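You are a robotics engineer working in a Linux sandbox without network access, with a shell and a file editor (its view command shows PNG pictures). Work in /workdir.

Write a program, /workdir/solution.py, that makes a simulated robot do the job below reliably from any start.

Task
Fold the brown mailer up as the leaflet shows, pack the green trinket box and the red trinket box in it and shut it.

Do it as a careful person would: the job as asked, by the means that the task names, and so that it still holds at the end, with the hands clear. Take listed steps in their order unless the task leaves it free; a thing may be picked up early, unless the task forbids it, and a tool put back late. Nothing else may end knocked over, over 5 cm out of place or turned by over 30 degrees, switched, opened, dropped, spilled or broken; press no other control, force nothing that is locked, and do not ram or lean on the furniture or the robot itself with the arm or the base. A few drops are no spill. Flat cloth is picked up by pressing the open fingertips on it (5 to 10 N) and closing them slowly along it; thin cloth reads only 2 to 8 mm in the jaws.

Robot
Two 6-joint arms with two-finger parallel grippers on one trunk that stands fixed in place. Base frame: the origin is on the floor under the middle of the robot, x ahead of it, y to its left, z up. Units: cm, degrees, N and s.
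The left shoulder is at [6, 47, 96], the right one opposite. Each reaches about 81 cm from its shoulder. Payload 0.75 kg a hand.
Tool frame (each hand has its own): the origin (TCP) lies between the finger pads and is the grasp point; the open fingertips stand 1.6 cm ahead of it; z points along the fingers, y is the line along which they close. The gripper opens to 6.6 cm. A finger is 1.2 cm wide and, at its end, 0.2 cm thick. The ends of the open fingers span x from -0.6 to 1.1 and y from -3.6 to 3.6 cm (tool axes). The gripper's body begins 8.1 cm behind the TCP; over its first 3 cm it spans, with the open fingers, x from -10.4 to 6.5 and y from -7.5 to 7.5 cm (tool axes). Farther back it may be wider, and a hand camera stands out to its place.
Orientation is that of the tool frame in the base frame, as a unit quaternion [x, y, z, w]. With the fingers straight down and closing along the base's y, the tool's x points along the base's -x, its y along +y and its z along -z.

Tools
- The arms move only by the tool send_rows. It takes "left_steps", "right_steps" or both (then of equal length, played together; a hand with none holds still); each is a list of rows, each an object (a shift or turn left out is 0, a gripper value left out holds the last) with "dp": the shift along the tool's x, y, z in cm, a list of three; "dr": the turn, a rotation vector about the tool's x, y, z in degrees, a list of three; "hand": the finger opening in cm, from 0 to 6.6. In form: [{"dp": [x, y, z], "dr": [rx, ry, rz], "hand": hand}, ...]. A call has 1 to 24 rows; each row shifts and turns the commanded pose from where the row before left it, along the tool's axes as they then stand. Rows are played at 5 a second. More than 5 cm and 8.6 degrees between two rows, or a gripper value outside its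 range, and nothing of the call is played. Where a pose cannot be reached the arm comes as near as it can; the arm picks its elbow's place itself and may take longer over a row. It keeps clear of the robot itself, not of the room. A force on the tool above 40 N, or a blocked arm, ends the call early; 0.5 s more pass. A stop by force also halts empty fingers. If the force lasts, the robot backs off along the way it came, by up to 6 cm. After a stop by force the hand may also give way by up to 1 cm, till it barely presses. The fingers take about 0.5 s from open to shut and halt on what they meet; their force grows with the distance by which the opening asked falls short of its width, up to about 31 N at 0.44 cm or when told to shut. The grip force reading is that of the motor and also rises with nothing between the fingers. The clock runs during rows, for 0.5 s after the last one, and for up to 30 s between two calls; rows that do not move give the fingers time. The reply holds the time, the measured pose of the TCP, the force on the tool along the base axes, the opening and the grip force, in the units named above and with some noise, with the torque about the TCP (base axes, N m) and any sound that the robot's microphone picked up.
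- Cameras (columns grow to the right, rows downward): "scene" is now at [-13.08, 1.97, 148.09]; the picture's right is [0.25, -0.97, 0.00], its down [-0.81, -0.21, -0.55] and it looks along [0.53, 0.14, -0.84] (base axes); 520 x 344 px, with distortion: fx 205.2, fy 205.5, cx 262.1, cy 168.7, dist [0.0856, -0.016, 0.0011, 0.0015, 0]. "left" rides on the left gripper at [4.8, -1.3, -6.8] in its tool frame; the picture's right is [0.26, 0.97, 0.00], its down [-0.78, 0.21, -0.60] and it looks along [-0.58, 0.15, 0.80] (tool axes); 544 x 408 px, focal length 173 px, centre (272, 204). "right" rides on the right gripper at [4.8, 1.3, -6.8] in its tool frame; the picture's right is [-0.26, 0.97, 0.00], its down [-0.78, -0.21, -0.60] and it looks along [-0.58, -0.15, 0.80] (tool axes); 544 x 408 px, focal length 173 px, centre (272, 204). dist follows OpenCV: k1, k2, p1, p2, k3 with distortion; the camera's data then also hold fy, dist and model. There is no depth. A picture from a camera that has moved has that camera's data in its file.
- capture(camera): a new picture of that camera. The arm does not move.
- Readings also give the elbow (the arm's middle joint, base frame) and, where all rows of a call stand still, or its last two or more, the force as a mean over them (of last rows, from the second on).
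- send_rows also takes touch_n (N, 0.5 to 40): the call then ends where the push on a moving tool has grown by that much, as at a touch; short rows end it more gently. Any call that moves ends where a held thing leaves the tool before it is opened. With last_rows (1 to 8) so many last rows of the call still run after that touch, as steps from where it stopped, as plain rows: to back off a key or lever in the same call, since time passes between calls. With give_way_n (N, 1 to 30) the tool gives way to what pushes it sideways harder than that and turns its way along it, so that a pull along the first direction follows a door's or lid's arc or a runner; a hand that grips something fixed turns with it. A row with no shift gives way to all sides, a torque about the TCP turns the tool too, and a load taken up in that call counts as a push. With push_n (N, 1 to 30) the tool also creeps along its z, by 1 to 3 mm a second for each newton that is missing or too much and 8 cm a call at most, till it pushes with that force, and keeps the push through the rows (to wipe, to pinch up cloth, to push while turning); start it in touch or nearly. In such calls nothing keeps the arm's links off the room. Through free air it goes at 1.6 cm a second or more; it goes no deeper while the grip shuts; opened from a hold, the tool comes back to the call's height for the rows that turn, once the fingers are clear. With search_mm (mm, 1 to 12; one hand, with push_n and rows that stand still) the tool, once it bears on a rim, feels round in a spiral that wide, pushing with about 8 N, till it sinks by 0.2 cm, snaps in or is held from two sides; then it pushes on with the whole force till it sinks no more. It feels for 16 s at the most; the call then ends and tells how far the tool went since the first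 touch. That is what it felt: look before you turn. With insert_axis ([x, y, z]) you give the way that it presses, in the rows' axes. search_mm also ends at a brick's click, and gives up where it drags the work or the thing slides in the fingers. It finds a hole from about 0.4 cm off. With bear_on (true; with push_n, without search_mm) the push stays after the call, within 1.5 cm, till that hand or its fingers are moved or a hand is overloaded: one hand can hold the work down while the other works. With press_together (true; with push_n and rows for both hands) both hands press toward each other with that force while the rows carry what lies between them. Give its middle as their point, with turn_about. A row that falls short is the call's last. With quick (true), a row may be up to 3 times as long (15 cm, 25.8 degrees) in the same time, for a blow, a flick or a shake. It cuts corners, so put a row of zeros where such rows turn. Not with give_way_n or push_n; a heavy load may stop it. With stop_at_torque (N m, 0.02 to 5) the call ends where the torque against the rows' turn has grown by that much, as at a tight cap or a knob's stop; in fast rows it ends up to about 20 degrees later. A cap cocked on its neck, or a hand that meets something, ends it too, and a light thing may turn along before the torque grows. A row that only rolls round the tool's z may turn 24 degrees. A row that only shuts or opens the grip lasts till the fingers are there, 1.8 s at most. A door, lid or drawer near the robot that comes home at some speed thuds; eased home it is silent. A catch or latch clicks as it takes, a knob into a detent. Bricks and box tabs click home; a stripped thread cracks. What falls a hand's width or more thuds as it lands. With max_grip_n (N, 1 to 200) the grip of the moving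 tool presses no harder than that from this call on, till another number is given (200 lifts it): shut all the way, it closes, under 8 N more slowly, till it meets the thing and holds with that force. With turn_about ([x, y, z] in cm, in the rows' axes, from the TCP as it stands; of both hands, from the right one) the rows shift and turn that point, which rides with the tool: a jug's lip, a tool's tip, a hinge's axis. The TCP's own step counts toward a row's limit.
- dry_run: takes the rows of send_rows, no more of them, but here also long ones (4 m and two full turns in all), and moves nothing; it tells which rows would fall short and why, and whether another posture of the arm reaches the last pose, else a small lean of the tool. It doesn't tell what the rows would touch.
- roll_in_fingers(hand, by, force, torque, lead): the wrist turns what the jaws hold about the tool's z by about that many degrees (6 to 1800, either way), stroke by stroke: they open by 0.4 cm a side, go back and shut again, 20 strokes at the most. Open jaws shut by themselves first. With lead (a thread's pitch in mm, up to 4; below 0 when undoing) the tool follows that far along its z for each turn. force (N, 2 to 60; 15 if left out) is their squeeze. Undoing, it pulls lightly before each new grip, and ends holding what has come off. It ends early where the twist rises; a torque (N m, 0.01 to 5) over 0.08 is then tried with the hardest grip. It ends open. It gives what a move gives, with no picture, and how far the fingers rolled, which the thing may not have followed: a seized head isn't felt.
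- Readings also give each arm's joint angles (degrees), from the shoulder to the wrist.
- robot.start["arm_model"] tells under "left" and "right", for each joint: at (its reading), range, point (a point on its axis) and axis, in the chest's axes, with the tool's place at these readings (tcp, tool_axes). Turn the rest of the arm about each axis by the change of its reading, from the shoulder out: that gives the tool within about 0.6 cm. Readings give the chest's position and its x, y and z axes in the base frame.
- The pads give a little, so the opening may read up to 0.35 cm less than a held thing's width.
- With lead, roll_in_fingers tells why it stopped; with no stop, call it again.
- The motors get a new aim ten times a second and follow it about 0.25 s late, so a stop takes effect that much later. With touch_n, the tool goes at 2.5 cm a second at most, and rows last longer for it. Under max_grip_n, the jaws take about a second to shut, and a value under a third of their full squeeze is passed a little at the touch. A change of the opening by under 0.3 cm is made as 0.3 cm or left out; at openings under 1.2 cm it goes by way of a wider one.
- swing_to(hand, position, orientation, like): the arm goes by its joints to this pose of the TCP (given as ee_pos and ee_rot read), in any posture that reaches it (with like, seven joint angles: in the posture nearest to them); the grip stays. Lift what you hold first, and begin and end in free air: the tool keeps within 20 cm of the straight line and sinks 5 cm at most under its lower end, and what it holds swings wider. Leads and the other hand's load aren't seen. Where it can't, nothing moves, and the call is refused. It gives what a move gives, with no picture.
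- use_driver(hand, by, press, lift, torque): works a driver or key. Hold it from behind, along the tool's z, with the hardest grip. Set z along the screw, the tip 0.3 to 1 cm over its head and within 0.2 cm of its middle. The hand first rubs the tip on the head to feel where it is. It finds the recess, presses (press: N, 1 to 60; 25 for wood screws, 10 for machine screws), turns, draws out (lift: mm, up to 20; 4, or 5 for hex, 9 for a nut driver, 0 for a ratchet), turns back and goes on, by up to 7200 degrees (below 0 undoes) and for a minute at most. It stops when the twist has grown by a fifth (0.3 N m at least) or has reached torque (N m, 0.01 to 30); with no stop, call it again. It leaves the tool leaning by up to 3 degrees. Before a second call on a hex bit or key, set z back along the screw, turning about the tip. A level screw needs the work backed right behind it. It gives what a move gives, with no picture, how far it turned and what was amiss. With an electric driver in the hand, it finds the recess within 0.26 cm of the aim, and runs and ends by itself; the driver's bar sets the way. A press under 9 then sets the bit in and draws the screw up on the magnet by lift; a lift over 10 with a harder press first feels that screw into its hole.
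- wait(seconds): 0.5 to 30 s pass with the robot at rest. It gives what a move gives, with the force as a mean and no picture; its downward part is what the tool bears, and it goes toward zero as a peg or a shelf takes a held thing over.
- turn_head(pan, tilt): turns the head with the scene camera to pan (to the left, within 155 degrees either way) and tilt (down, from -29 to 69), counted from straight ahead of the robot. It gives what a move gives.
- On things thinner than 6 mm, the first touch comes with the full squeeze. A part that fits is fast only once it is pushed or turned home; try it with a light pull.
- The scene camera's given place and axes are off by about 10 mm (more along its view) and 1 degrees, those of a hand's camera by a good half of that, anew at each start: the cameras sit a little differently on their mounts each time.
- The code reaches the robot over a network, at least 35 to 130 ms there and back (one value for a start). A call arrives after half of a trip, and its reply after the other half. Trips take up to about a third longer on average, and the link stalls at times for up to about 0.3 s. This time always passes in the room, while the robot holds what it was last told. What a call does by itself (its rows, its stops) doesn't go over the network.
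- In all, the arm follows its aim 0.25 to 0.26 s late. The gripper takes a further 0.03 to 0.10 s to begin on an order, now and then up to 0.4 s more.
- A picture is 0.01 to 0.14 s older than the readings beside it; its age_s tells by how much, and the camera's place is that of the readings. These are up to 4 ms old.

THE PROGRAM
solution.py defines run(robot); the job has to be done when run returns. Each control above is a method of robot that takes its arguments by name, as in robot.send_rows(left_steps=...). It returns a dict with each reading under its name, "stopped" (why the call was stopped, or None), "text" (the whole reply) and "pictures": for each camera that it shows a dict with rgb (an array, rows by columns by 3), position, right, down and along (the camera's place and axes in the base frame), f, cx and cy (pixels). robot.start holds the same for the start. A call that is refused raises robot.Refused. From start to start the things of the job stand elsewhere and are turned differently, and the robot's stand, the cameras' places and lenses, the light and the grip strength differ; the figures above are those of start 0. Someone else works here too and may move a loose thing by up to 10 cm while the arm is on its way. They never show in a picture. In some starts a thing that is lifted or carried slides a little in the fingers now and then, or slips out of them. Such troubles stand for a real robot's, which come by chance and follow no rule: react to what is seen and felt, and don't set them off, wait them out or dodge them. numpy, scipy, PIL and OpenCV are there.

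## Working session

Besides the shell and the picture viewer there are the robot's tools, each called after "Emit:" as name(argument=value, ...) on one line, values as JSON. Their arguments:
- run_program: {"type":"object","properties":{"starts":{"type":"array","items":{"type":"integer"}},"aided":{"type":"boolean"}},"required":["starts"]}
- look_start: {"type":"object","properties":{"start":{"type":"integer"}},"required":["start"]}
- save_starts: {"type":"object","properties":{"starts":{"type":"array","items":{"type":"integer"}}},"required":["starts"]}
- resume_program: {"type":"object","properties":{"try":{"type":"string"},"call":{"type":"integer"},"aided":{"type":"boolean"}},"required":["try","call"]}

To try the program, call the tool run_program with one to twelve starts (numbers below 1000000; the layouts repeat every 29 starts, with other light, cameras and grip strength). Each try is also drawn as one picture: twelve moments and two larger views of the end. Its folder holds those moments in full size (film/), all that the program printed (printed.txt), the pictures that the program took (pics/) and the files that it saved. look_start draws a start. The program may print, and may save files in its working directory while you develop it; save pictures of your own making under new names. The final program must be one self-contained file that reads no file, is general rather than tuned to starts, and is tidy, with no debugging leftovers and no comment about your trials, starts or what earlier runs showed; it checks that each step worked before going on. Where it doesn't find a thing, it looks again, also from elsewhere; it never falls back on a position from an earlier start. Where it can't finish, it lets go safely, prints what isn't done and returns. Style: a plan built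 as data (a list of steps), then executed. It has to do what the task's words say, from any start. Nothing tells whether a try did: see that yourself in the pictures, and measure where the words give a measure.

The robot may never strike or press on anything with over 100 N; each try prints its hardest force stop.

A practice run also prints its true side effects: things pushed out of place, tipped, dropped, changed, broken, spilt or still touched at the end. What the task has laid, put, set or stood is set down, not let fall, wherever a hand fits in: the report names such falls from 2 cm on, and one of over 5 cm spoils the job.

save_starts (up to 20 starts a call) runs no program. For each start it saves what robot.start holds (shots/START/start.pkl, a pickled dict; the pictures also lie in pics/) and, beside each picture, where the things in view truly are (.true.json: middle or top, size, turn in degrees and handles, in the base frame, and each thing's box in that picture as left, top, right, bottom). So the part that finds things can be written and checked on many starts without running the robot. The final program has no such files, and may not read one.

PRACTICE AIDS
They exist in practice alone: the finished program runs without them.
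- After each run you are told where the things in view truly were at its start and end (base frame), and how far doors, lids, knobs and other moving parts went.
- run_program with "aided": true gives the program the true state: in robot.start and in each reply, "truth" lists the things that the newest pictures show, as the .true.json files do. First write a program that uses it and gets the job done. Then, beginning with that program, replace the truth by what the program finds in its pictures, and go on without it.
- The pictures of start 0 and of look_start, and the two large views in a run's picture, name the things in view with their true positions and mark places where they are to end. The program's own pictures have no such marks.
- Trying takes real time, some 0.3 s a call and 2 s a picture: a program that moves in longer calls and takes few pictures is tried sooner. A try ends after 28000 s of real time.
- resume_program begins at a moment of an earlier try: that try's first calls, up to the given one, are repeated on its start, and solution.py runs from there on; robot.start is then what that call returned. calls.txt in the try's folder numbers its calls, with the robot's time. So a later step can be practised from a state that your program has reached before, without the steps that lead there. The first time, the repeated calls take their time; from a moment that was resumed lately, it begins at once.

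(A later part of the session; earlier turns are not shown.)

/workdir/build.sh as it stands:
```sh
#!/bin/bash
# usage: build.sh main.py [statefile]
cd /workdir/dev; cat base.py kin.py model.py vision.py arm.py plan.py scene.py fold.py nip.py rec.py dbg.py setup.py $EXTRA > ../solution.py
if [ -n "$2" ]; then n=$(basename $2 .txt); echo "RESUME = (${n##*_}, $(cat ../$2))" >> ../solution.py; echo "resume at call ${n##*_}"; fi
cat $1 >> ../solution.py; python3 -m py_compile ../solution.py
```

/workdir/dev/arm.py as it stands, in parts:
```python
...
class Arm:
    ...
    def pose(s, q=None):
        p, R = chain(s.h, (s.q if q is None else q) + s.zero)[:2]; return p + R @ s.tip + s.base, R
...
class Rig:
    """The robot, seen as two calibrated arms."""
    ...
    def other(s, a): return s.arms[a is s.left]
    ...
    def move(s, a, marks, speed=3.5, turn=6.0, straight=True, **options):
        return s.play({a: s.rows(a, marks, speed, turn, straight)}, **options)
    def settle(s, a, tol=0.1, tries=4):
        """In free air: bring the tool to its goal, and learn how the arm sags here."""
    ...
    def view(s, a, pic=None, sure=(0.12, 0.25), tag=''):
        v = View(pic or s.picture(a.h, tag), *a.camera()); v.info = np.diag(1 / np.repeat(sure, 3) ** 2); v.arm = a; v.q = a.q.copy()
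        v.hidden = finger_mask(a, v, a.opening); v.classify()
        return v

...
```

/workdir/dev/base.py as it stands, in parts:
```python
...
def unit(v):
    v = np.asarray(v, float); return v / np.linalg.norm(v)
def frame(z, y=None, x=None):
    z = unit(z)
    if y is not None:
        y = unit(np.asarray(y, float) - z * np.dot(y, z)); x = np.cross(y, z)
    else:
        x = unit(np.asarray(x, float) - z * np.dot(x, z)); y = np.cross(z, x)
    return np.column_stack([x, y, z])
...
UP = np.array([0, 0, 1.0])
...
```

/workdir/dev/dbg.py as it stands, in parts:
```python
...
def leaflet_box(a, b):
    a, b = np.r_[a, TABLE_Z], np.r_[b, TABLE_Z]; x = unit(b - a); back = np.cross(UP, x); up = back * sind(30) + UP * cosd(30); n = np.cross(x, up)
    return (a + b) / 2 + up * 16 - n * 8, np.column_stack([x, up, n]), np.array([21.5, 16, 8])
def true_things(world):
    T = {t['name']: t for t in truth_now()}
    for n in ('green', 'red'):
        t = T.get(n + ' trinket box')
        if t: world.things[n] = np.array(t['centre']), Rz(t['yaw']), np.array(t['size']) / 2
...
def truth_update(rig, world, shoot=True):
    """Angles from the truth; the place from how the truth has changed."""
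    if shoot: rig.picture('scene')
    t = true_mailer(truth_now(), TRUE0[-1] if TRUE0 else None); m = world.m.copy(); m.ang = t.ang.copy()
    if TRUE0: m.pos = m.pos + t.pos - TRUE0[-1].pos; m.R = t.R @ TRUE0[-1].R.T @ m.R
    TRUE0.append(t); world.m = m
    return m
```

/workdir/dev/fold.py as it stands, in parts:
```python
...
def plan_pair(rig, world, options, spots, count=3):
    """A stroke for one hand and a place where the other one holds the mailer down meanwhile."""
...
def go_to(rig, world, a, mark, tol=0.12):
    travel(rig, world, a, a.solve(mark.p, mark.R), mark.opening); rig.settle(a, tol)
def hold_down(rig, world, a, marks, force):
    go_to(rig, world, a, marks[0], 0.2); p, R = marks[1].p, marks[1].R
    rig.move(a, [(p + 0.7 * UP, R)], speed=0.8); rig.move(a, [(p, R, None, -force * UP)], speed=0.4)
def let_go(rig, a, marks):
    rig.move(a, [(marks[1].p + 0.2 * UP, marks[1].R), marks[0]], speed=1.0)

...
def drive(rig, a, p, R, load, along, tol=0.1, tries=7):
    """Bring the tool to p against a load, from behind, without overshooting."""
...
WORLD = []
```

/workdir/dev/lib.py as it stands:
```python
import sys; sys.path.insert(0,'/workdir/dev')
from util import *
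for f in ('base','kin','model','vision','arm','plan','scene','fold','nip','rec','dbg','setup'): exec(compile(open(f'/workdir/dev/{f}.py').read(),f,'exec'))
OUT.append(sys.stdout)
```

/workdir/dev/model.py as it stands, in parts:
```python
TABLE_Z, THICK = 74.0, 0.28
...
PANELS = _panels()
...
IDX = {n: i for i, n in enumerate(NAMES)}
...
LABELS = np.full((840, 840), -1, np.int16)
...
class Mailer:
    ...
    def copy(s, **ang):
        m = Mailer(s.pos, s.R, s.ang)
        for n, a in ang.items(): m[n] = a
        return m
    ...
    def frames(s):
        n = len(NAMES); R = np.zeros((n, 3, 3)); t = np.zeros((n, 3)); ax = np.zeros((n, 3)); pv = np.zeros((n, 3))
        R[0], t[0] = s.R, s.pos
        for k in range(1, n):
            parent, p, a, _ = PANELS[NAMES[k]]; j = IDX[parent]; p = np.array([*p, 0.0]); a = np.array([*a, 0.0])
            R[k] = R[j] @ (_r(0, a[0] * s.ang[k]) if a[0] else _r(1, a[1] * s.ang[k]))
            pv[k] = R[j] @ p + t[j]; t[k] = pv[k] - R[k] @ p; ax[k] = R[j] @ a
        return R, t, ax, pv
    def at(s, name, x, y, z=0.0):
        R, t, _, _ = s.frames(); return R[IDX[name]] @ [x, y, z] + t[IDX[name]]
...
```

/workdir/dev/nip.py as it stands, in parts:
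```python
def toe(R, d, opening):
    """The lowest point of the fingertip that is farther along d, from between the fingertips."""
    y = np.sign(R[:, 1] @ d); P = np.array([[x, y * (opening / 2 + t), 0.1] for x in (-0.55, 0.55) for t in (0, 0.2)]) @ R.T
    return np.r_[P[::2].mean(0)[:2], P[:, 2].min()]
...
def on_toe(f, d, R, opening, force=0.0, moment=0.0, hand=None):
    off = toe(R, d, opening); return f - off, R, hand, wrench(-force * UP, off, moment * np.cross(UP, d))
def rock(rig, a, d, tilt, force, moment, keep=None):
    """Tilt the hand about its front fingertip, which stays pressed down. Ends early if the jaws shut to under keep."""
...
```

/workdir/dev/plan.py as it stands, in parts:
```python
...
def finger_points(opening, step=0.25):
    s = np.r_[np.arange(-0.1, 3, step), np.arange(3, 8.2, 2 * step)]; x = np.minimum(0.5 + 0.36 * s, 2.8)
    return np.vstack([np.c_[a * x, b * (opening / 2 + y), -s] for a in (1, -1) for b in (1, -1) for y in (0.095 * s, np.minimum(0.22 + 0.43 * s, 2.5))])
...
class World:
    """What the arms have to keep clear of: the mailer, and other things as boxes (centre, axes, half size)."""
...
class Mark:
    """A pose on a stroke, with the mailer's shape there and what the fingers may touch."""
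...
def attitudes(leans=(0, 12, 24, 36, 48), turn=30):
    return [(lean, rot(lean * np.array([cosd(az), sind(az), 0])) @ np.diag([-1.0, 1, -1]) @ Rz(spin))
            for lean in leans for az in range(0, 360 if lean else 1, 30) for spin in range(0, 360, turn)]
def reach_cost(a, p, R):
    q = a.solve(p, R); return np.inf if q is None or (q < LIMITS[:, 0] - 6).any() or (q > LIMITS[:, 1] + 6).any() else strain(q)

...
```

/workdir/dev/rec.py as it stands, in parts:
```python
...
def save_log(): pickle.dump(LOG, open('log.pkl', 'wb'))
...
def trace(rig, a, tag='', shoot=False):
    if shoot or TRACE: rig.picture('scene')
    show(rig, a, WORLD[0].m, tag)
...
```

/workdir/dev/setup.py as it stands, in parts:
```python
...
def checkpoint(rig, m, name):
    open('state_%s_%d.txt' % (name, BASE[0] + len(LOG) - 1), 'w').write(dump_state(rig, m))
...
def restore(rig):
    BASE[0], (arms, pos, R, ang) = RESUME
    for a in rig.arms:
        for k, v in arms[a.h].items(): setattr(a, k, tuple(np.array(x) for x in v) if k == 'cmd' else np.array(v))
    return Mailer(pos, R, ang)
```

Emit:
resume_program(try="007_start4", call=35, aided=true)

```text
start 4: the program ran to its end; ended at 159 s after 88 calls; force stops 0; side effects: none; picture: runs/018_start4/film.png
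truly, at the start (base frame, cm): brown mailer middle [36.8, 13.6, 74.1], turned -76.0 degrees; green trinket box middle [57.3, -11.4, 75.7], turned 76.0 degrees; brown mailer inside top [37.2, 13.7, 74.3], turned -76.0 degrees; red trinket box middle [59.2, -4.3, 75.7], turned 76.0 degrees; brown mailer front wall middle [28.8, 11.6, 74.1], turned to 0.0 degrees (shut 90.0, open 0.0); brown mailer left front ear middle [26.4, 21.8, 74.1], turned to -0.0 degrees (shut 90.0, open 0.0); brown mailer left outer wall middle [34.2, 24.3, 74.1], turned to -0.0 degrees (shut 90.0, open 0.0); brown mailer left wall top middle [33.5, 27.2, 74.1], turned to 0.0 degrees (shut 90.0, open 0.0); brown mailer left inner wall middle [32.8, 30.0, 74.1], turned to 0.0 degrees (shut 90.0, open 0.0); brown mailer back wall middle [44.9, 15.6, 74.1], turned to -0.0 degrees (shut 90.0, open 0.0); brown mailer left back ear middle [42.3, 25.7, 74.1], turned to 0.0 degrees (shut 90.0, open 0.0); brown mailer right front ear middle [31.4, 1.5, 74.1], turned to -0.0 degrees (shut 90.0, open 0.0); brown mailer right outer wall middle [39.5, 2.9, 74.1], turned to -0.0 degrees (shut 90.0, open 0.0); brown mailer right wall top middle [40.2, 0.0, 74.1], turned to 0.0 degrees (shut 90.0, open 0.0); brown mailer right back ear middle [47.3, 5.4, 74.1], turned to 0.0 degrees (shut 90.0, open 0.0); brown mailer lid middle [52.8, 17.5, 74.1], turned to -0.0 degrees (shut 90.0, open 0.0)
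truly, at the end (base frame, cm): brown mailer middle [38.1, 14.3, 74.2], turned -78.0 degrees; green trinket box middle [57.3, -11.4, 75.7], turned 76.0 degrees; brown mailer inside top [38.5, 14.4, 74.3], turned -78.0 degrees; red trinket box middle [59.2, -4.3, 75.7], turned 76.0 degrees; brown mailer front wall middle [31.3, 12.8, 76.4], turned to 59.2 degrees (shut 90.0, open 0.0); brown mailer left front ear middle [29.1, 23.0, 76.3], turned to 0.0 degrees (shut 90.0, open 0.0); brown mailer right front ear middle [33.6, 2.6, 76.3], turned to -0.0 degrees (shut 90.0, open 0.0); brown mailer left outer wall middle [35.8, 25.0, 74.2], turned to 0.6 degrees (shut 90.0, open 0.0); brown mailer left wall top middle [35.1, 27.9, 74.2], turned to -0.0 degrees (shut 90.0, open 0.0); brown mailer right outer wall middle [40.5, 3.5, 74.2], turned to 0.2 degrees (shut 90.0, open 0.0); brown mailer back wall middle [46.2, 16.1, 74.2], turned to 0.1 degrees (shut 90.0, open 0.0); brown mailer left inner wall middle [34.5, 30.8, 74.2], turned to -0.0 degrees (shut 90.0, open 0.0); brown mailer right wall top middle [41.1, 0.6, 74.2], turned to -0.1 degrees (shut 90.0, open 0.0); brown mailer left back ear middle [43.9, 26.3, 74.2], turned to 0.5 degrees (shut 90.0, open 0.0); brown mailer right inner wall middle [41.8, -2.2, 74.2], turned to -0.1 degrees (shut 90.0, open 0.0); brown mailer right back ear middle [48.3, 5.8, 74.2], turned to 0.3 degrees (shut 90.0, open 0.0)
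truly, parts that move: brown mailer front wall turns from 90 (shut) to 0 (open) degrees: 0 at the start, 0 to 115.2 on the way, 59.2 at the end; brown mailer left front ear turns from 90 (shut) to 0 (open) degrees: -0 at the start, -0 to -0 on the way, 0 at the end; brown mailer left outer wall turns from 90 (shut) to 0 (open) degrees: -0 at the start, -0 to 0.9 on the way, 0.6 at the end; brown mailer left wall top turns from 90 (shut) to 0 (open) degrees: 0 at the start, 0 to 0 on the way, -0 at the end; brown mailer left inner wall turns from 90 (shut) to 0 (open) degrees: 0 at the start, 0 to 0 on the way, -0 at the end; brown mailer back wall turns from 90 (shut) to 0 (open) degrees: -0 at the start, -0.1 to 0.1 on the way, 0.1 at the end; brown mailer left back ear turns from 90 (shut) to 0 (open) degrees: 0 at the start, 0 to 0.5 on the way, 0.5 at the end; brown mailer right front ear turns from 90 (shut) to 0 (open) degrees: -0 at the start, -0 to 0.1 on the way, -0 at the end
```

```bash
cd /workdir; cat runs/018_start4/out.txt
```

```text
stand -3.0 lever -5.0 l#47 [-2.9 -8.6 0.1] e[-0.4 -0.1 -0.0] F[-2 1 26] M[-89 25 -18] o6.29 g0  |36.8 13.6 -76
stand -2.3 lever 4.3 l#48 [-2.9 -8.6 0.1] e[-0.4 -0.1 -0.0] F[-6 -3 23] M[77 7 19] o6.29 g0  |36.8 13.6 -76
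stand -2.6 lever -1.8 l#49 [-2.9 -8.6 0.1] e[-0.4 -0.1 -0.0] F[-3 -0 21] M[-32 22 -5] o6.27 g0  |36.8 13.6 -76
stand -2.5 lever 4.5 l#50 [-2.9 -8.6 0.1] e[-0.4 -0.1 -0.0] F[-4 -2 24] M[80 22 18] o6.29 g0  |36.8 13.6 -76
stand -2.7 lever -2.7 l#51 [-2.9 -8.6 0.1] e[-0.4 -0.1 -0.0] F[-1 -0 21] M[-48 17 -8] o6.27 g0  |36.8 13.6 -76
shut l#53 [-2.9 -8.6 0.1] e[-0.0 -0.4 0.0] F[-2 -3 20] M[53 -3 10] o5.02 g20  |36.5 13.4 -76
rock 14.3 l#54 [-2.9 -8.5 0.9] e[0.0 -0.0 0.0] F[-1 -1 17] M[62 15 7] o5.02 g20 F=17 |36.5 13.4 -76
rock 31.1 l#55 [-2.8 -8.1 1.7] e[0.1 0.1 0.0] F[-2 -0 18] M[50 -1 -1] o5.02 g19 F=34 |36.5 13.4 -76
rock 48.0 l#56 [-2.8 -7.5 2.3] e[-0.0 0.1 0.0] F[-0 -1 18] M[34 13 15] o4.97 g18 F=51 |36.5 13.4 -76
rock 55.2 l#57 [-2.8 -7.3 2.5] e[0.0 -0.0 -0.0] F[-0 -1 17] M[30 13 9] o4.91 g18 F=58 |36.4 13.4 -76
top l#58 [-2.8 -7.3 2.5] e[0.0 -0.0 -0.0] F[-0 -1 17] M[30 13 9] o4.91 g18 F=58 |36.4 13.4 -76
open l#61 [-2.9 -7.5 2.8] e[-0.1 0.1 -0.1] F[5 3 2] M[3 4 -18] o5.88 g0 F=26 |36.4 13.6 -76
free l#63 [-2.8 -9.8 7.9] e[-0.0 0.1 -0.0] F[5 2 -1] M[-8 -1 -2] o5.93 g0 F=26 |38.1 14.0 -76
land l#69 [-2.8 -8.8 0.3] e[-0.3 -0.2 0.0] F[-5 -1 22] M[69 14 11] o6.32 g0 F=23 |38.1 14.0 -76
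shut l#71 [-2.8 -8.4 0.3] e[-0.0 -0.5 0.0] F[-4 -3 22] M[51 8 11] o4.63 g19 F=22 |37.6 13.9 -76
rock 16.8 l#72 [-2.8 -8.3 1.0] e[0.1 0.0 -0.0] F[-0 0 18] M[43 -1 -3] o4.63 g18 F=39 |37.6 13.9 -76
rock 33.5 l#73 [-2.7 -7.9 1.6] e[0.1 0.1 -0.0] F[1 -1 18] M[39 5 2] o4.58 g19 F=56 |37.6 13.9 -76
rock 50.2 l#74 [-2.6 -7.3 2.3] e[0.1 0.1 0.1] F[1 1 20] M[31 -1 -5] o4.24 g18 F=74 |37.6 13.9 -76
rock 54.7 l#75 [-2.6 -7.1 2.6] e[0.0 0.1 0.2] F[-1 -1 22] M[26 2 -7] o3.82 g18 F=81 |37.6 13.9 -76
top l#76 [-2.6 -7.1 2.6] e[0.0 0.1 0.2] F[-1 -1 22] M[26 2 -7] o3.82 g18 F=82 |37.6 13.9 -76
open l#79 [-2.9 -7.2 2.5] e[-0.3 0.2 -0.6] F[5 4 -0] M[7 -7 -2] o4.89 g0 F=69 |37.8 14.1 -76
free l#81 [-2.4 -8.0 8.0] e[0.0 0.0 -0.2] F[4 3 -1] M[-5 -1 1] o4.91 g0 F=40 |38.0 14.1 -77
land l#86 [-2.8 -8.4 0.3] e[-0.3 -0.1 -0.0] F[-2 -1 19] M[61 17 5] o5.90 g0 F=40 |38.0 14.1 -77
shut l#88 [-2.8 -7.2 0.3] e[-0.0 0.4 0.0] F[-1 2 17] M[37 -4 -9] o2.29 g4 F=62 lo=1 |37.4 14.0 -76
shut l#90 [-2.9 -6.5 0.3] e[-0.1 -0.1 -0.0] F[-3 -3 21] M[14 -17 2] o0.21 g26 F=87 |37.1 14.0 -76
rock 15.8 l#91 [-2.8 -6.5 0.3] e[0.1 -0.0 -0.0] F[-3 -2 19] M[33 -28 -8] o0.23 g21 F=100 |37.1 14.0 -76
rock 21.6 l#92 [-2.8 -6.4 0.3] e[0.0 0.0 -0.0] F[1 0 17] M[50 44 -7] o0.23 g20 F=106 |37.1 14.0 -76
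top l#93 [-2.8 -6.4 0.3] e[0.0 0.0 -0.0] F[1 0 17] M[50 44 -7] o0.23 g20 F=106 |37.1 14.0 -76
open l#96 [-2.8 -7.6 1.0] e[-0.0 0.4 0.1] F[4 4 4] M[15 -5 -9] o3.61 g1 F=65 |37.5 14.0 -76
free l#98 [-2.5 -8.4 6.1] e[0.1 -0.2 -0.1] F[4 1 -2] M[-6 4 -3] o3.59 g0 F=54 |38.0 14.4 -76
land l#108 [-2.7 -8.0 0.3] e[-0.2 -0.1 -0.0] F[-2 -0 19] M[44 29 7] o5.17 g0 F=53 |38.0 14.4 -76
shut l#110 [-2.7 -7.0 0.3] e[-0.0 0.3 0.0] F[-1 1 20] M[31 26 2] o1.79 g3 F=69 |37.3 14.2 -77
shut l#112 [-2.7 -6.5 0.3] e[-0.0 -0.3 -0.0] F[-3 -2 20] M[6 -6 7] o0.21 g20 F=89 |37.1 14.1 -77
rock 16.3 l#113 [-2.6 -6.5 0.3] e[0.1 -0.0 -0.0] F[-2 0 19] M[32 33 2] o0.23 g21 F=101 |37.1 14.1 -77
rock 31.3 l#114 [-2.6 -6.4 0.4] e[0.0 0.0 -0.0] F[-1 -1 18] M[76 50 15] o0.23 g22 F=115 |37.1 14.1 -77
top l#115 [-2.6 -6.4 0.4] e[0.0 0.0 -0.0] F[-1 -1 18] M[76 50 15] o0.23 g22 F=115 |37.1 14.1 -77
open l#118 [-2.5 -7.4 1.3] e[0.2 0.4 0.1] F[4 4 3] M[7 1 -8] o3.56 g0 F=75 lo=1 |37.5 14.0 -77
free l#120 [-2.4 -8.5 6.5] e[0.2 -0.2 0.0] F[4 3 -2] M[-3 3 -1] o3.56 g0 F=59 |38.1 14.3 -78
F=59 |38.1 14.3 -78
```

```bash
cd /workdir
ls runs/018_start4/state*; cd dev; cat > e12.py <<'E'
def run(robot):
    try:
        rig = Rig(robot); m = restore(rig); w = World(m); WORLD.append(w); truth_update(rig, w); true_things(w); w.things['leaflet'] = leaflet_box((36.9, 46.2), (75, 28.5))
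        a = rig.left; d = m.R[:, 1]; e = np.cross(UP, d); f = m.at('floor', -2.5, -2.3, THICK / 2); R = frame(-UP, y=d * np.sign(a.pose()[1][:, 1] @ d)); o = 6.5
        go_to(rig, w, a, Mark(f - toe(R, d, o) + 6 * UP, R, o, m)); rig.move(a, [on_toe(f + 0.7 * UP, d, R, o)], speed=1.2); rig.settle(a)
        rig.move(a, [on_toe(f - 0.1 * UP, d, R, o, 14)], speed=0.3); trace(rig, a, 'land', True)
        def shut(o, N):
            p, R = a.pose(); f = p + toe(R, d, a.opening); a.goal = a.q.copy(); o0 = a.opening
            rig.move(a, [on_toe(f, d, R, o0 + (o - o0) * t, N, 20, o0 + (o - o0) * t) for t in (0.33, 0.67, 1)], max_grip_n=200); trace(rig, a, 'shut', True)
        shut(5.0, 18); shut(3.8, 18)
        for t in (20, 40, 55): rock(rig, a, d, t, 20, 25); trace(rig, a, 'top', True)
        for o in (2.8, 2.0, 1.4, 0.8, 0): shut(o, 27)
        rig.view(a, tag='t')
        for o in (2.0, 3.5): shut(o, 20)
        rock(rig, a, d, 20, 16, 10); shut(5, 14); shut(6.5, 14); p, R = a.pose(); rig.move(a, [(p + 7 * UP, R)]); truth_update(rig, w); trace(rig, a, 'free'); checkpoint(rig, w.m, 'F')
    finally:
        save_log()
E
cd ..; ./build.sh e12.py runs/018_start4/state_F3_121.txt
```

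```text
runs/018_start4/state_F0_64.txt
runs/018_start4/state_F1_82.txt
runs/018_start4/state_F2_99.txt
runs/018_start4/state_F3_121.txt
resume at call 121
```

Emit:
resume_program(try="018_start4", call=121, aided=true)

```text
start 4: the program ran to its end; ended at 174 s after 44 calls; force stops 0; side effects: none; picture: runs/019_start4/film.png
truly, at the start (base frame, cm): brown mailer middle [36.8, 13.6, 74.1], turned -76.0 degrees; green trinket box middle [57.3, -11.4, 75.7], turned 76.0 degrees; brown mailer inside top [37.2, 13.7, 74.3], turned -76.0 degrees; red trinket box middle [59.2, -4.3, 75.7], turned 76.0 degrees; brown mailer front wall middle [28.8, 11.6, 74.1], turned to 0.0 degrees (shut 90.0, open 0.0); brown mailer left front ear middle [26.4, 21.8, 74.1], turned to -0.0 degrees (shut 90.0, open 0.0); brown mailer left outer wall middle [34.2, 24.3, 74.1], turned to -0.0 degrees (shut 90.0, open 0.0); brown mailer left wall top middle [33.5, 27.2, 74.1], turned to 0.0 degrees (shut 90.0, open 0.0); brown mailer left inner wall middle [32.8, 30.0, 74.1], turned to 0.0 degrees (shut 90.0, open 0.0); brown mailer back wall middle [44.9, 15.6, 74.1], turned to -0.0 degrees (shut 90.0, open 0.0); brown mailer left back ear middle [42.3, 25.7, 74.1], turned to 0.0 degrees (shut 90.0, open 0.0); brown mailer right front ear middle [31.4, 1.5, 74.1], turned to -0.0 degrees (shut 90.0, open 0.0); brown mailer right outer wall middle [39.5, 2.9, 74.1], turned to -0.0 degrees (shut 90.0, open 0.0); brown mailer right wall top middle [40.2, 0.0, 74.1], turned to 0.0 degrees (shut 90.0, open 0.0); brown mailer right back ear middle [47.3, 5.4, 74.1], turned to 0.0 degrees (shut 90.0, open 0.0); brown mailer lid middle [52.8, 17.5, 74.1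], turned to -0.0 degrees (shut 90.0, open 0.0)
truly, at the end (base frame, cm): brown mailer middle [38.8, 14.5, 74.2], turned -80.0 degrees; green trinket box middle [57.3, -11.4, 75.7], turned 76.0 degrees; brown mailer inside top [39.2, 14.5, 74.3], turned -80.0 degrees; red trinket box middle [59.2, -4.3, 75.7], turned 76.0 degrees; brown mailer front wall middle [33.2, 13.5, 76.8], turned to 87.4 degrees (shut 90.0, open 0.0); brown mailer left front ear middle [30.1, 23.2, 76.6], turned to -34.1 degrees (shut 90.0, open 0.0); brown mailer left outer wall middle [37.0, 25.3, 74.2], turned to 0.7 degrees (shut 90.0, open 0.0); brown mailer right front ear middle [33.5, 3.4, 76.6], turned to -34.1 degrees (shut 90.0, open 0.0); brown mailer left wall top middle [36.5, 28.3, 74.2], turned to -0.0 degrees (shut 90.0, open 0.0); brown mailer back wall middle [47.0, 15.9, 74.2], turned to 0.0 degrees (shut 90.0, open 0.0); brown mailer right outer wall middle [40.7, 3.6, 74.2], turned to 0.2 degrees (shut 90.0, open 0.0); brown mailer left inner wall middle [36.0, 31.1, 74.3], turned to -0.0 degrees (shut 90.0, open 0.0); brown mailer left back ear middle [45.1, 26.2, 74.2], turned to 0.5 degrees (shut 90.0, open 0.0); brown mailer right wall top middle [41.2, 0.7, 74.2], turned to -0.1 degrees (shut 90.0, open 0.0); brown mailer right back ear middle [48.7, 5.5, 74.2], turned to 0.3 degrees (shut 90.0, open 0.0); brown mailer right inner wall middle [41.7, -2.2, 74.2], turned to -0.1 degrees (shut 90.0, open 0.0)
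truly, parts that move: brown mailer front wall turns from 90 (shut) to 0 (open) degrees: 0 at the start, 0 to 159.8 on the way, 87.4 at the end; brown mailer left front ear turns from 90 (shut) to 0 (open) degrees: -0 at the start, -72.2 to -0 on the way, -34.1 at the end; brown mailer left outer wall turns from 90 (shut) to 0 (open) degrees: -0 at the start, -0 to 0.9 on the way, 0.7 at the end; brown mailer left wall top turns from 90 (shut) to 0 (open) degrees: 0 at the start, 0 to 0 on the way, -0 at the end; brown mailer left inner wall turns from 90 (shut) to 0 (open) degrees: 0 at the start, 0 to 0 on the way, -0 at the end; brown mailer back wall turns from 90 (shut) to 0 (open) degrees: -0 at the start, -0.1 to 0.3 on the way, 0 at the end; brown mailer left back ear turns from 90 (shut) to 0 (open) degrees: 0 at the start, 0 to 0.5 on the way, 0.5 at the end; brown mailer right front ear turns from 90 (shut) to 0 (open) degrees: -0 at the start, -72.2 to 0.1 on the way, -34.1 at the end
```

```bash
cd /workdir; cat runs/019_start4/out.txt
```

```text
land l#130 [-2.8 -5.6 0.3] e[-0.3 -0.1 0.0] F[-3 -1 25] M[76 24 12] o6.42 g0 F=59 |38.1 14.3 -78
shut l#132 [-2.8 -5.2 0.3] e[-0.0 -0.3 0.0] F[-2 -2 22] M[53 14 8] o5.04 g0 F=63 |38.0 14.2 -78
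shut l#134 [-2.8 -4.8 0.3] e[-0.0 -0.2 0.0] F[-2 -1 23] M[39 21 2] o3.82 g0 F=76 |37.9 14.2 -78
rock 16.6 l#135 [-2.8 -4.7 0.9] e[0.1 0.0 -0.0] F[-1 -0 21] M[45 12 -6] o3.77 g0 F=92 |37.9 14.2 -78
rock 19.8 l#136 [-2.8 -4.6 1.0] e[-0.0 0.0 -0.0] F[-1 -0 22] M[42 11 -4] o3.74 g0 F=95 |37.9 14.2 -78
top l#137 [-2.8 -4.6 1.0] e[-0.0 0.0 -0.0] F[-1 -0 22] M[42 11 -4] o3.74 g0 F=95 |37.9 14.2 -78
rock 36.6 l#138 [-2.7 -4.3 1.5] e[0.0 0.0 -0.0] F[-1 -1 22] M[29 9 -10] o3.67 g0 F=108 |37.9 14.2 -78
rock 40.0 l#139 [-2.7 -4.2 1.6] e[0.0 0.0 -0.0] F[-2 -2 22] M[29 11 4] o3.64 g0 F=111 |37.9 14.2 -78
top l#140 [-2.7 -4.2 1.6] e[0.0 0.0 -0.0] F[-2 -2 22] M[29 11 4] o3.64 g0 F=111 |37.9 14.2 -78
rock 54.7 l#141 [-2.7 -3.8 1.8] e[0.0 0.0 -0.1] F[0 1 22] M[18 23 -6] o3.61 g0 F=120 |37.9 14.2 -78
top l#142 [-2.7 -3.8 1.8] e[0.0 0.0 -0.1] F[0 1 22] M[18 23 -6] o3.61 g0 F=120 |37.9 14.2 -78
shut l#144 [-2.8 -3.6 1.4] e[-0.1 -0.0 -0.1] F[1 -2 27] M[-6 10 13] o2.52 g0 F=132 |37.8 14.3 -77
STOP stopped in row 3 (left hand): the held thing left the tool; the commanded pose is now the measured one []
shut l#146 [-2.9 -3.4 1.3] e[0.0 0.0 0.0] F[-1 -2 3] M[56 -14 13] o2.05 g3 F=137 lfe=-7 rfe=-7 |37.8 14.4 -78
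shut l#148 [-3.0 -3.2 1.0] e[-0.1 0.0 0.0] F[-4 -9 23] M[172 -26 62] o1.72 g15 F=143 lfe=-17 rfe=-17 |37.9 14.4 -78
shut l#150 [-3.0 -3.0 0.9] e[0.0 -0.1 0.3] F[-7 -10 26] M[166 -37 63] o1.48 g22 F=147 lfe=-28 rfe=-28 |37.9 14.5 -79
shut l#152 [-3.0 -2.7 0.8] e[-0.0 -0.1 0.4] F[-7 -9 30] M[270 -43 61] o0.96 g32 F=159 lfe=-70 rfe=-70 |38.1 14.4 -80
shut l#155 [-3.0 -3.0 1.2] e[0.0 0.0 -0.0] F[4 3 8] M[-24 10 -8] o1.95 g0 F=139 lfe=-34 rfe=-34 |38.2 14.4 -80
shut l#157 [-2.9 -3.3 1.7] e[0.0 0.1 -0.1] F[4 3 8] M[-14 10 -17] o3.38 g0 F=121 lfe=-34 rfe=-34 |38.2 14.4 -80
rock 34.1 l#158 [-3.0 -3.7 1.4] e[-0.0 -0.0 0.1] F[2 1 8] M[-2 4 -7] o3.38 g0 F=110 lfe=-34 rfe=-34 |38.3 14.4 -80
rock 19.9 l#159 [-3.0 -4.0 1.0] e[-0.1 -0.0 -0.0] F[2 1 7] M[-1 2 -5] o3.41 g0 F=99 lfe=-34 rfe=-34 |38.3 14.4 -80
shut l#161 [-3.0 -4.4 1.2] e[0.1 0.4 -0.0] F[5 3 2] M[10 1 -12] o4.99 g0 F=88 lfe=-34 rfe=-34 |38.6 14.4 -80
shut l#163 [-2.9 -4.7 1.4] e[0.1 0.3 -0.0] F[4 3 3] M[13 3 -10] o6.53 g0 F=87 lfe=-34 rfe=-34 |38.9 14.4 -80
free l#165 [-2.5 -5.4 8.9] e[0.1 0.2 0.4] F[1 -1 -2] M[-2 -4 -4] o6.53 g0 F=87 lfe=-34 rfe=-34 |38.8 14.5 -80
```

```bash
cd /workdir
cd dev; cat > push.py <<'E'

CREASE = {'F': 1.13, 'B': 1.13, 'L': 1.0, 'T': 0.94, 'e': 0.33, 'o': 0.79, 't': 0.75, 'i': 0.75, 'w': 0.7}
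def set_by(angle): return max(0.0, 0.58 * (angle - 13))
def moment(name, angle, rest):
    """What it takes (N cm) to bend a crease to that angle from where it rests."""
    return CREASE[name[-1]] * max(0.0, angle - max(rest, set_by(angle) if angle > 13 else -90))
def bearing(s, panel, x, y, R, opening=0.0, finger=0):
    """Where the hand is when a finger bears on the panel's outer face at (x, y), and the way it pushes."""
    A, t = (v[IDX[panel]] for v in s.frames()[:2]); p = A @ [x, y, 0] + t - R[:, 1] * finger * opening / 2
    P = finger_points(opening); P = (p + P[P[:, 1] * finger >= 0] @ R.T - t) @ A
    u = np.clip((P[:, :2] + [21, 13]) * 20, 0, 839).astype(int); on = LABELS[u[:, 1], u[:, 0]] == IDX[panel]
    return p - A[:, 2] * (P[on, 2].max(initial=0) + THICK / 2), A[:, 2]
def ear_options(rig, a, m, ear, end=172):
    sx, sy = (-1 if ear[0] == 'l' else 1), (-1 if ear[1] == 'f' else 1); rest = m[ear]
    angles = np.linspace(rest, end, math.ceil((end - rest) / 22) + 1); shapes = [m.copy(**{ear: t}) for t in angles]
    def make(R):
        marks = []
        for t, s in zip(angles, shapes):
            p, n = bearing(s, ear, sx * 11.8, sy * 8.2, R); marks.append(Mark(p, R, 0, s, (ear, PANELS[ear][0]), n * moment(ear, t, rest) / 3.8))
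            if len(marks) == 1: marks = [Mark(p - n - 4 * R[:, 2], R, 0, m), Mark(p - n, R, 0, m)] + marks
        return marks
    for lean, R in attitudes((0, 15, 30, 45), 45):
        e = reach_cost(a, m.at(ear, sx * 8, sy * 8), R)
        if e < 3: yield (lean / 45) ** 2 + e, a, lambda R=R: make(R), e
def follow(rig, a, marks, speed=1.2, each=3):
    for i in range(0, len(marks), each):
        rig.move(a, marks[i:i + each], speed=speed); trace(rig, a, 'follow', True)
E
sed -i 's/nip.py rec.py/nip.py push.py rec.py/' ../build.sh; sed -i "s/'nip','rec'/'nip','push','rec'/" lib.py
cat > common.py <<'E'
def begin(robot):
    rig = Rig(robot); m = restore(rig); w = World(m); WORLD.append(w); truth_update(rig, w); true_things(w); w.things['leaflet'] = leaflet_box((36.9, 46.2), (75, 28.5))
    return rig, w
def run(robot):
    try: main(*begin(robot))
    finally: save_log()
E
cat > e13.py <<'E'
def main(rig, w):
    m = w.m; a = rig.left; spots = [(0.1 * abs(x - 3), x, y) for x in (1, 3, 5) for y in (-1, 2)]
    a, marks, hold = plan_pair(rig, w, list(ear_options(rig, a, m, 'lfe')), spots); b = rig.other(a)
    go_to(rig, w, a, marks[0]); hold_down(rig, w, b, hold, 20); trace(rig, b, 'hold')
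    rig.move(a, [marks[1]], speed=1.5); follow(rig, a, marks[2:], each=2)
    drive(rig, a, marks[-1].p, marks[-1].R, marks[-1].load, unit(marks[-1].load)); trace(rig, a, 'end', True); rig.view(a, tag='t')
    back = [k for k in marks[2:-1] if k.m['lfe'] > 60][::-1]
    rig.move(a, [(k.p, k.R) for k in back] + [(back[-1].p + 5 * UP, back[-1].R)], speed=1.5); let_go(rig, b, hold); truth_update(rig, w); trace(rig, a, 'free'); rig.view(a, tag='t'); rig.view(b, tag='t')
    checkpoint(rig, w.m, 'ear')
E
cd ..; sed -i 's/setup.py \$EXTRA/setup.py common.py $EXTRA/' build.sh; ls runs/019_start4/state*; ./build.sh e13.py runs/019_start4/state_F_165.txt
```

```text
runs/019_start4/state_F_165.txt
resume at call 165
```

Emit:
resume_program(try="019_start4", call=165, aided=true)

```text
start 4: the program crashed; ended at 174 s after 1 calls; force stops 0; side effects: none; picture: runs/020_start4/film.png
truly, at the start (base frame, cm): brown mailer middle [36.8, 13.6, 74.1], turned -76.0 degrees; green trinket box middle [57.3, -11.4, 75.7], turned 76.0 degrees; brown mailer inside top [37.2, 13.7, 74.3], turned -76.0 degrees; red trinket box middle [59.2, -4.3, 75.7], turned 76.0 degrees; brown mailer front wall middle [28.8, 11.6, 74.1], turned to 0.0 degrees (shut 90.0, open 0.0); brown mailer left front ear middle [26.4, 21.8, 74.1], turned to -0.0 degrees (shut 90.0, open 0.0); brown mailer left outer wall middle [34.2, 24.3, 74.1], turned to -0.0 degrees (shut 90.0, open 0.0); brown mailer left wall top middle [33.5, 27.2, 74.1], turned to 0.0 degrees (shut 90.0, open 0.0); brown mailer left inner wall middle [32.8, 30.0, 74.1], turned to 0.0 degrees (shut 90.0, open 0.0); brown mailer back wall middle [44.9, 15.6, 74.1], turned to -0.0 degrees (shut 90.0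, open 0.0); brown mailer left back ear middle [42.3, 25.7, 74.1], turned to 0.0 degrees (shut 90.0, open 0.0); brown mailer right front ear middle [31.4, 1.5, 74.1], turned to -0.0 degrees (shut 90.0, open 0.0); brown mailer right outer wall middle [39.5, 2.9, 74.1], turned to -0.0 degrees (shut 90.0, open 0.0); brown mailer right wall top middle [40.2, 0.0, 74.1], turned to 0.0 degrees (shut 90.0, open 0.0); brown mailer right back ear middle [47.3, 5.4, 74.1], turned to 0.0 degrees (shut 90.0, open 0.0); brown mailer lid middle [52.8, 17.5, 74.1], turned to -0.0 degrees (shut 90.0, open 0.0)
truly, at the end (base frame, cm): brown mailer middle [38.8, 14.5, 74.2], turned -80.0 degrees; green trinket box middle [57.3, -11.4, 75.7], turned 76.0 degrees; brown mailer inside top [39.2, 14.5, 74.3], turned -80.0 degrees; red trinket box middle [59.2, -4.3, 75.7], turned 76.0 degrees; brown mailer front wall middle [33.2, 13.5, 76.8], turned to 87.4 degrees (shut 90.0, open 0.0); brown mailer left front ear middle [30.1, 23.2, 76.6], turned to -34.1 degrees (shut 90.0, open 0.0); brown mailer left outer wall middle [37.0, 25.3, 74.2], turned to 0.7 degrees (shut 90.0, open 0.0); brown mailer right front ear middle [33.5, 3.4, 76.6], turned to -34.1 degrees (shut 90.0, open 0.0); brown mailer left wall top middle [36.5, 28.3, 74.2], turned to -0.0 degrees (shut 90.0, open 0.0); brown mailer back wall middle [47.0, 15.9, 74.2], turned to 0.0 degrees (shut 90.0, open 0.0); brown mailer right outer wall middle [40.7, 3.6, 74.2], turned to 0.2 degrees (shut 90.0, open 0.0); brown mailer left inner wall middle [36.0, 31.1, 74.3], turned to -0.0 degrees (shut 90.0, open 0.0); brown mailer left back ear middle [45.1, 26.2, 74.2], turned to 0.5 degrees (shut 90.0, open 0.0); brown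 mailer right wall top middle [41.2, 0.7, 74.2], turned to -0.1 degrees (shut 90.0, open 0.0); brown mailer right back ear middle [48.7, 5.5, 74.2], turned to 0.3 degrees (shut 90.0, open 0.0); brown mailer right inner wall middle [41.7, -2.2, 74.2], turned to -0.1 degrees (shut 90.0, open 0.0)
truly, parts that move: brown mailer front wall turns from 90 (shut) to 0 (open) degrees: 0 at the start, 0 to 159.8 on the way, 87.4 at the end; brown mailer left front ear turns from 90 (shut) to 0 (open) degrees: -0 at the start, -72.2 to -0 on the way, -34.1 at the end; brown mailer left outer wall turns from 90 (shut) to 0 (open) degrees: -0 at the start, -0 to 0.7 on the way, 0.7 at the end; brown mailer left wall top turns from 90 (shut) to 0 (open) degrees: 0 at the start, 0 to 0 on the way, -0 at the end; brown mailer left inner wall turns from 90 (shut) to 0 (open) degrees: 0 at the start, 0 to 0 on the way, -0 at the end; brown mailer back wall turns from 90 (shut) to 0 (open) degrees: -0 at the start, -0 to 0.3 on the way, 0 at the end; brown mailer left back ear turns from 90 (shut) to 0 (open) degrees: 0 at the start, 0 to 0.5 on the way, 0.5 at the end; brown mailer right front ear turns from 90 (shut) to 0 (open) degrees: -0 at the start, -72.2 to -0 on the way, -34.1 at the end
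Traceback (most recent call last):
  File "solution.py", line 819, in run
    try: main(*begin(robot))
         ~~~~^^^^^^^^^^^^^^^
  File "solution.py", line 824, in main
    a, marks, hold = plan_pair(rig, w, list(ear_options(rig, a, m, 'lfe')), spots); b = rig.other(a)
                     ~~~~~~~~~^^^^^^^^^^^^^^^^^^^^^^^^^^^^^^^^^^^^^^^^^^^^^^^^^^^^
  File "solution.py", line 598, in plan_pair
    if best is None: raise Trouble('no room for both hands')
                     ^^^^^^^^^^^^^^^^^^^^^^^^^^^^^^^^^^^^^^^
<run_path>.Trouble: no room for both hands
```

```bash
cd /workdir; cat runs/020_start4/out.txt; ls runs/020_start4/state*
```

```text
cat: runs/020_start4/out.txt: No such file or directory
ls: cannot access 'runs/020_start4/state*': No such file or directory
```

```bash
cd /workdir; ls dev; wc -l dev/*.py
```

```text
arm.py
base.py
cal.pkl
common.py
dbg.py
e1.py
e10.py
e11.py
e12.py
e13.py
e2.py
e3.py
e4.py
e5.py
e6.py
e7.py
e8.py
e9.py
fitfinger.py
fold.py
kin.py
lib.py
model.py
mont.py
mounts.pkl
nip.py
outline.py
plan.py
push.py
rec.py
scene.py
setup.py
t1.py
t2.py
t3.py
t4.py
t5.py
t6.py
t7.py
t8.py
t9.py
util.py
vision.py
  195 dev/arm.py
   28 dev/base.py
    6 dev/common.py
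   49 dev/dbg.py
   23 dev/e1.py
   37 dev/e10.py
   29 dev/e11.py
   17 dev/e12.py
    9 dev/e13.py
   16 dev/e2.py
   28 dev/e3.py
   29 dev/e4.py
    7 dev/e5.py
   30 dev/e6.py
   33 dev/e7.py
   29 dev/e8.py
   36 dev/e9.py
   79 dev/fitfinger.py
   67 dev/fold.py
   25 dev/kin.py
    4 dev/lib.py
   77 dev/model.py
   15 dev/mont.py
   28 dev/nip.py
   46 dev/outline.py
  130 dev/plan.py
   27 dev/push.py
   28 dev/rec.py
   23 dev/scene.py
   41 dev/setup.py
   15 dev/t1.py
   22 dev/t2.py
   24 dev/t3.py
   13 dev/t4.py
   10 dev/t5.py
    7 dev/t6.py
   11 dev/t7.py
   18 dev/t8.py
   31 dev/t9.py
   40 dev/util.py
   96 dev/vision.py
 1478 total
```

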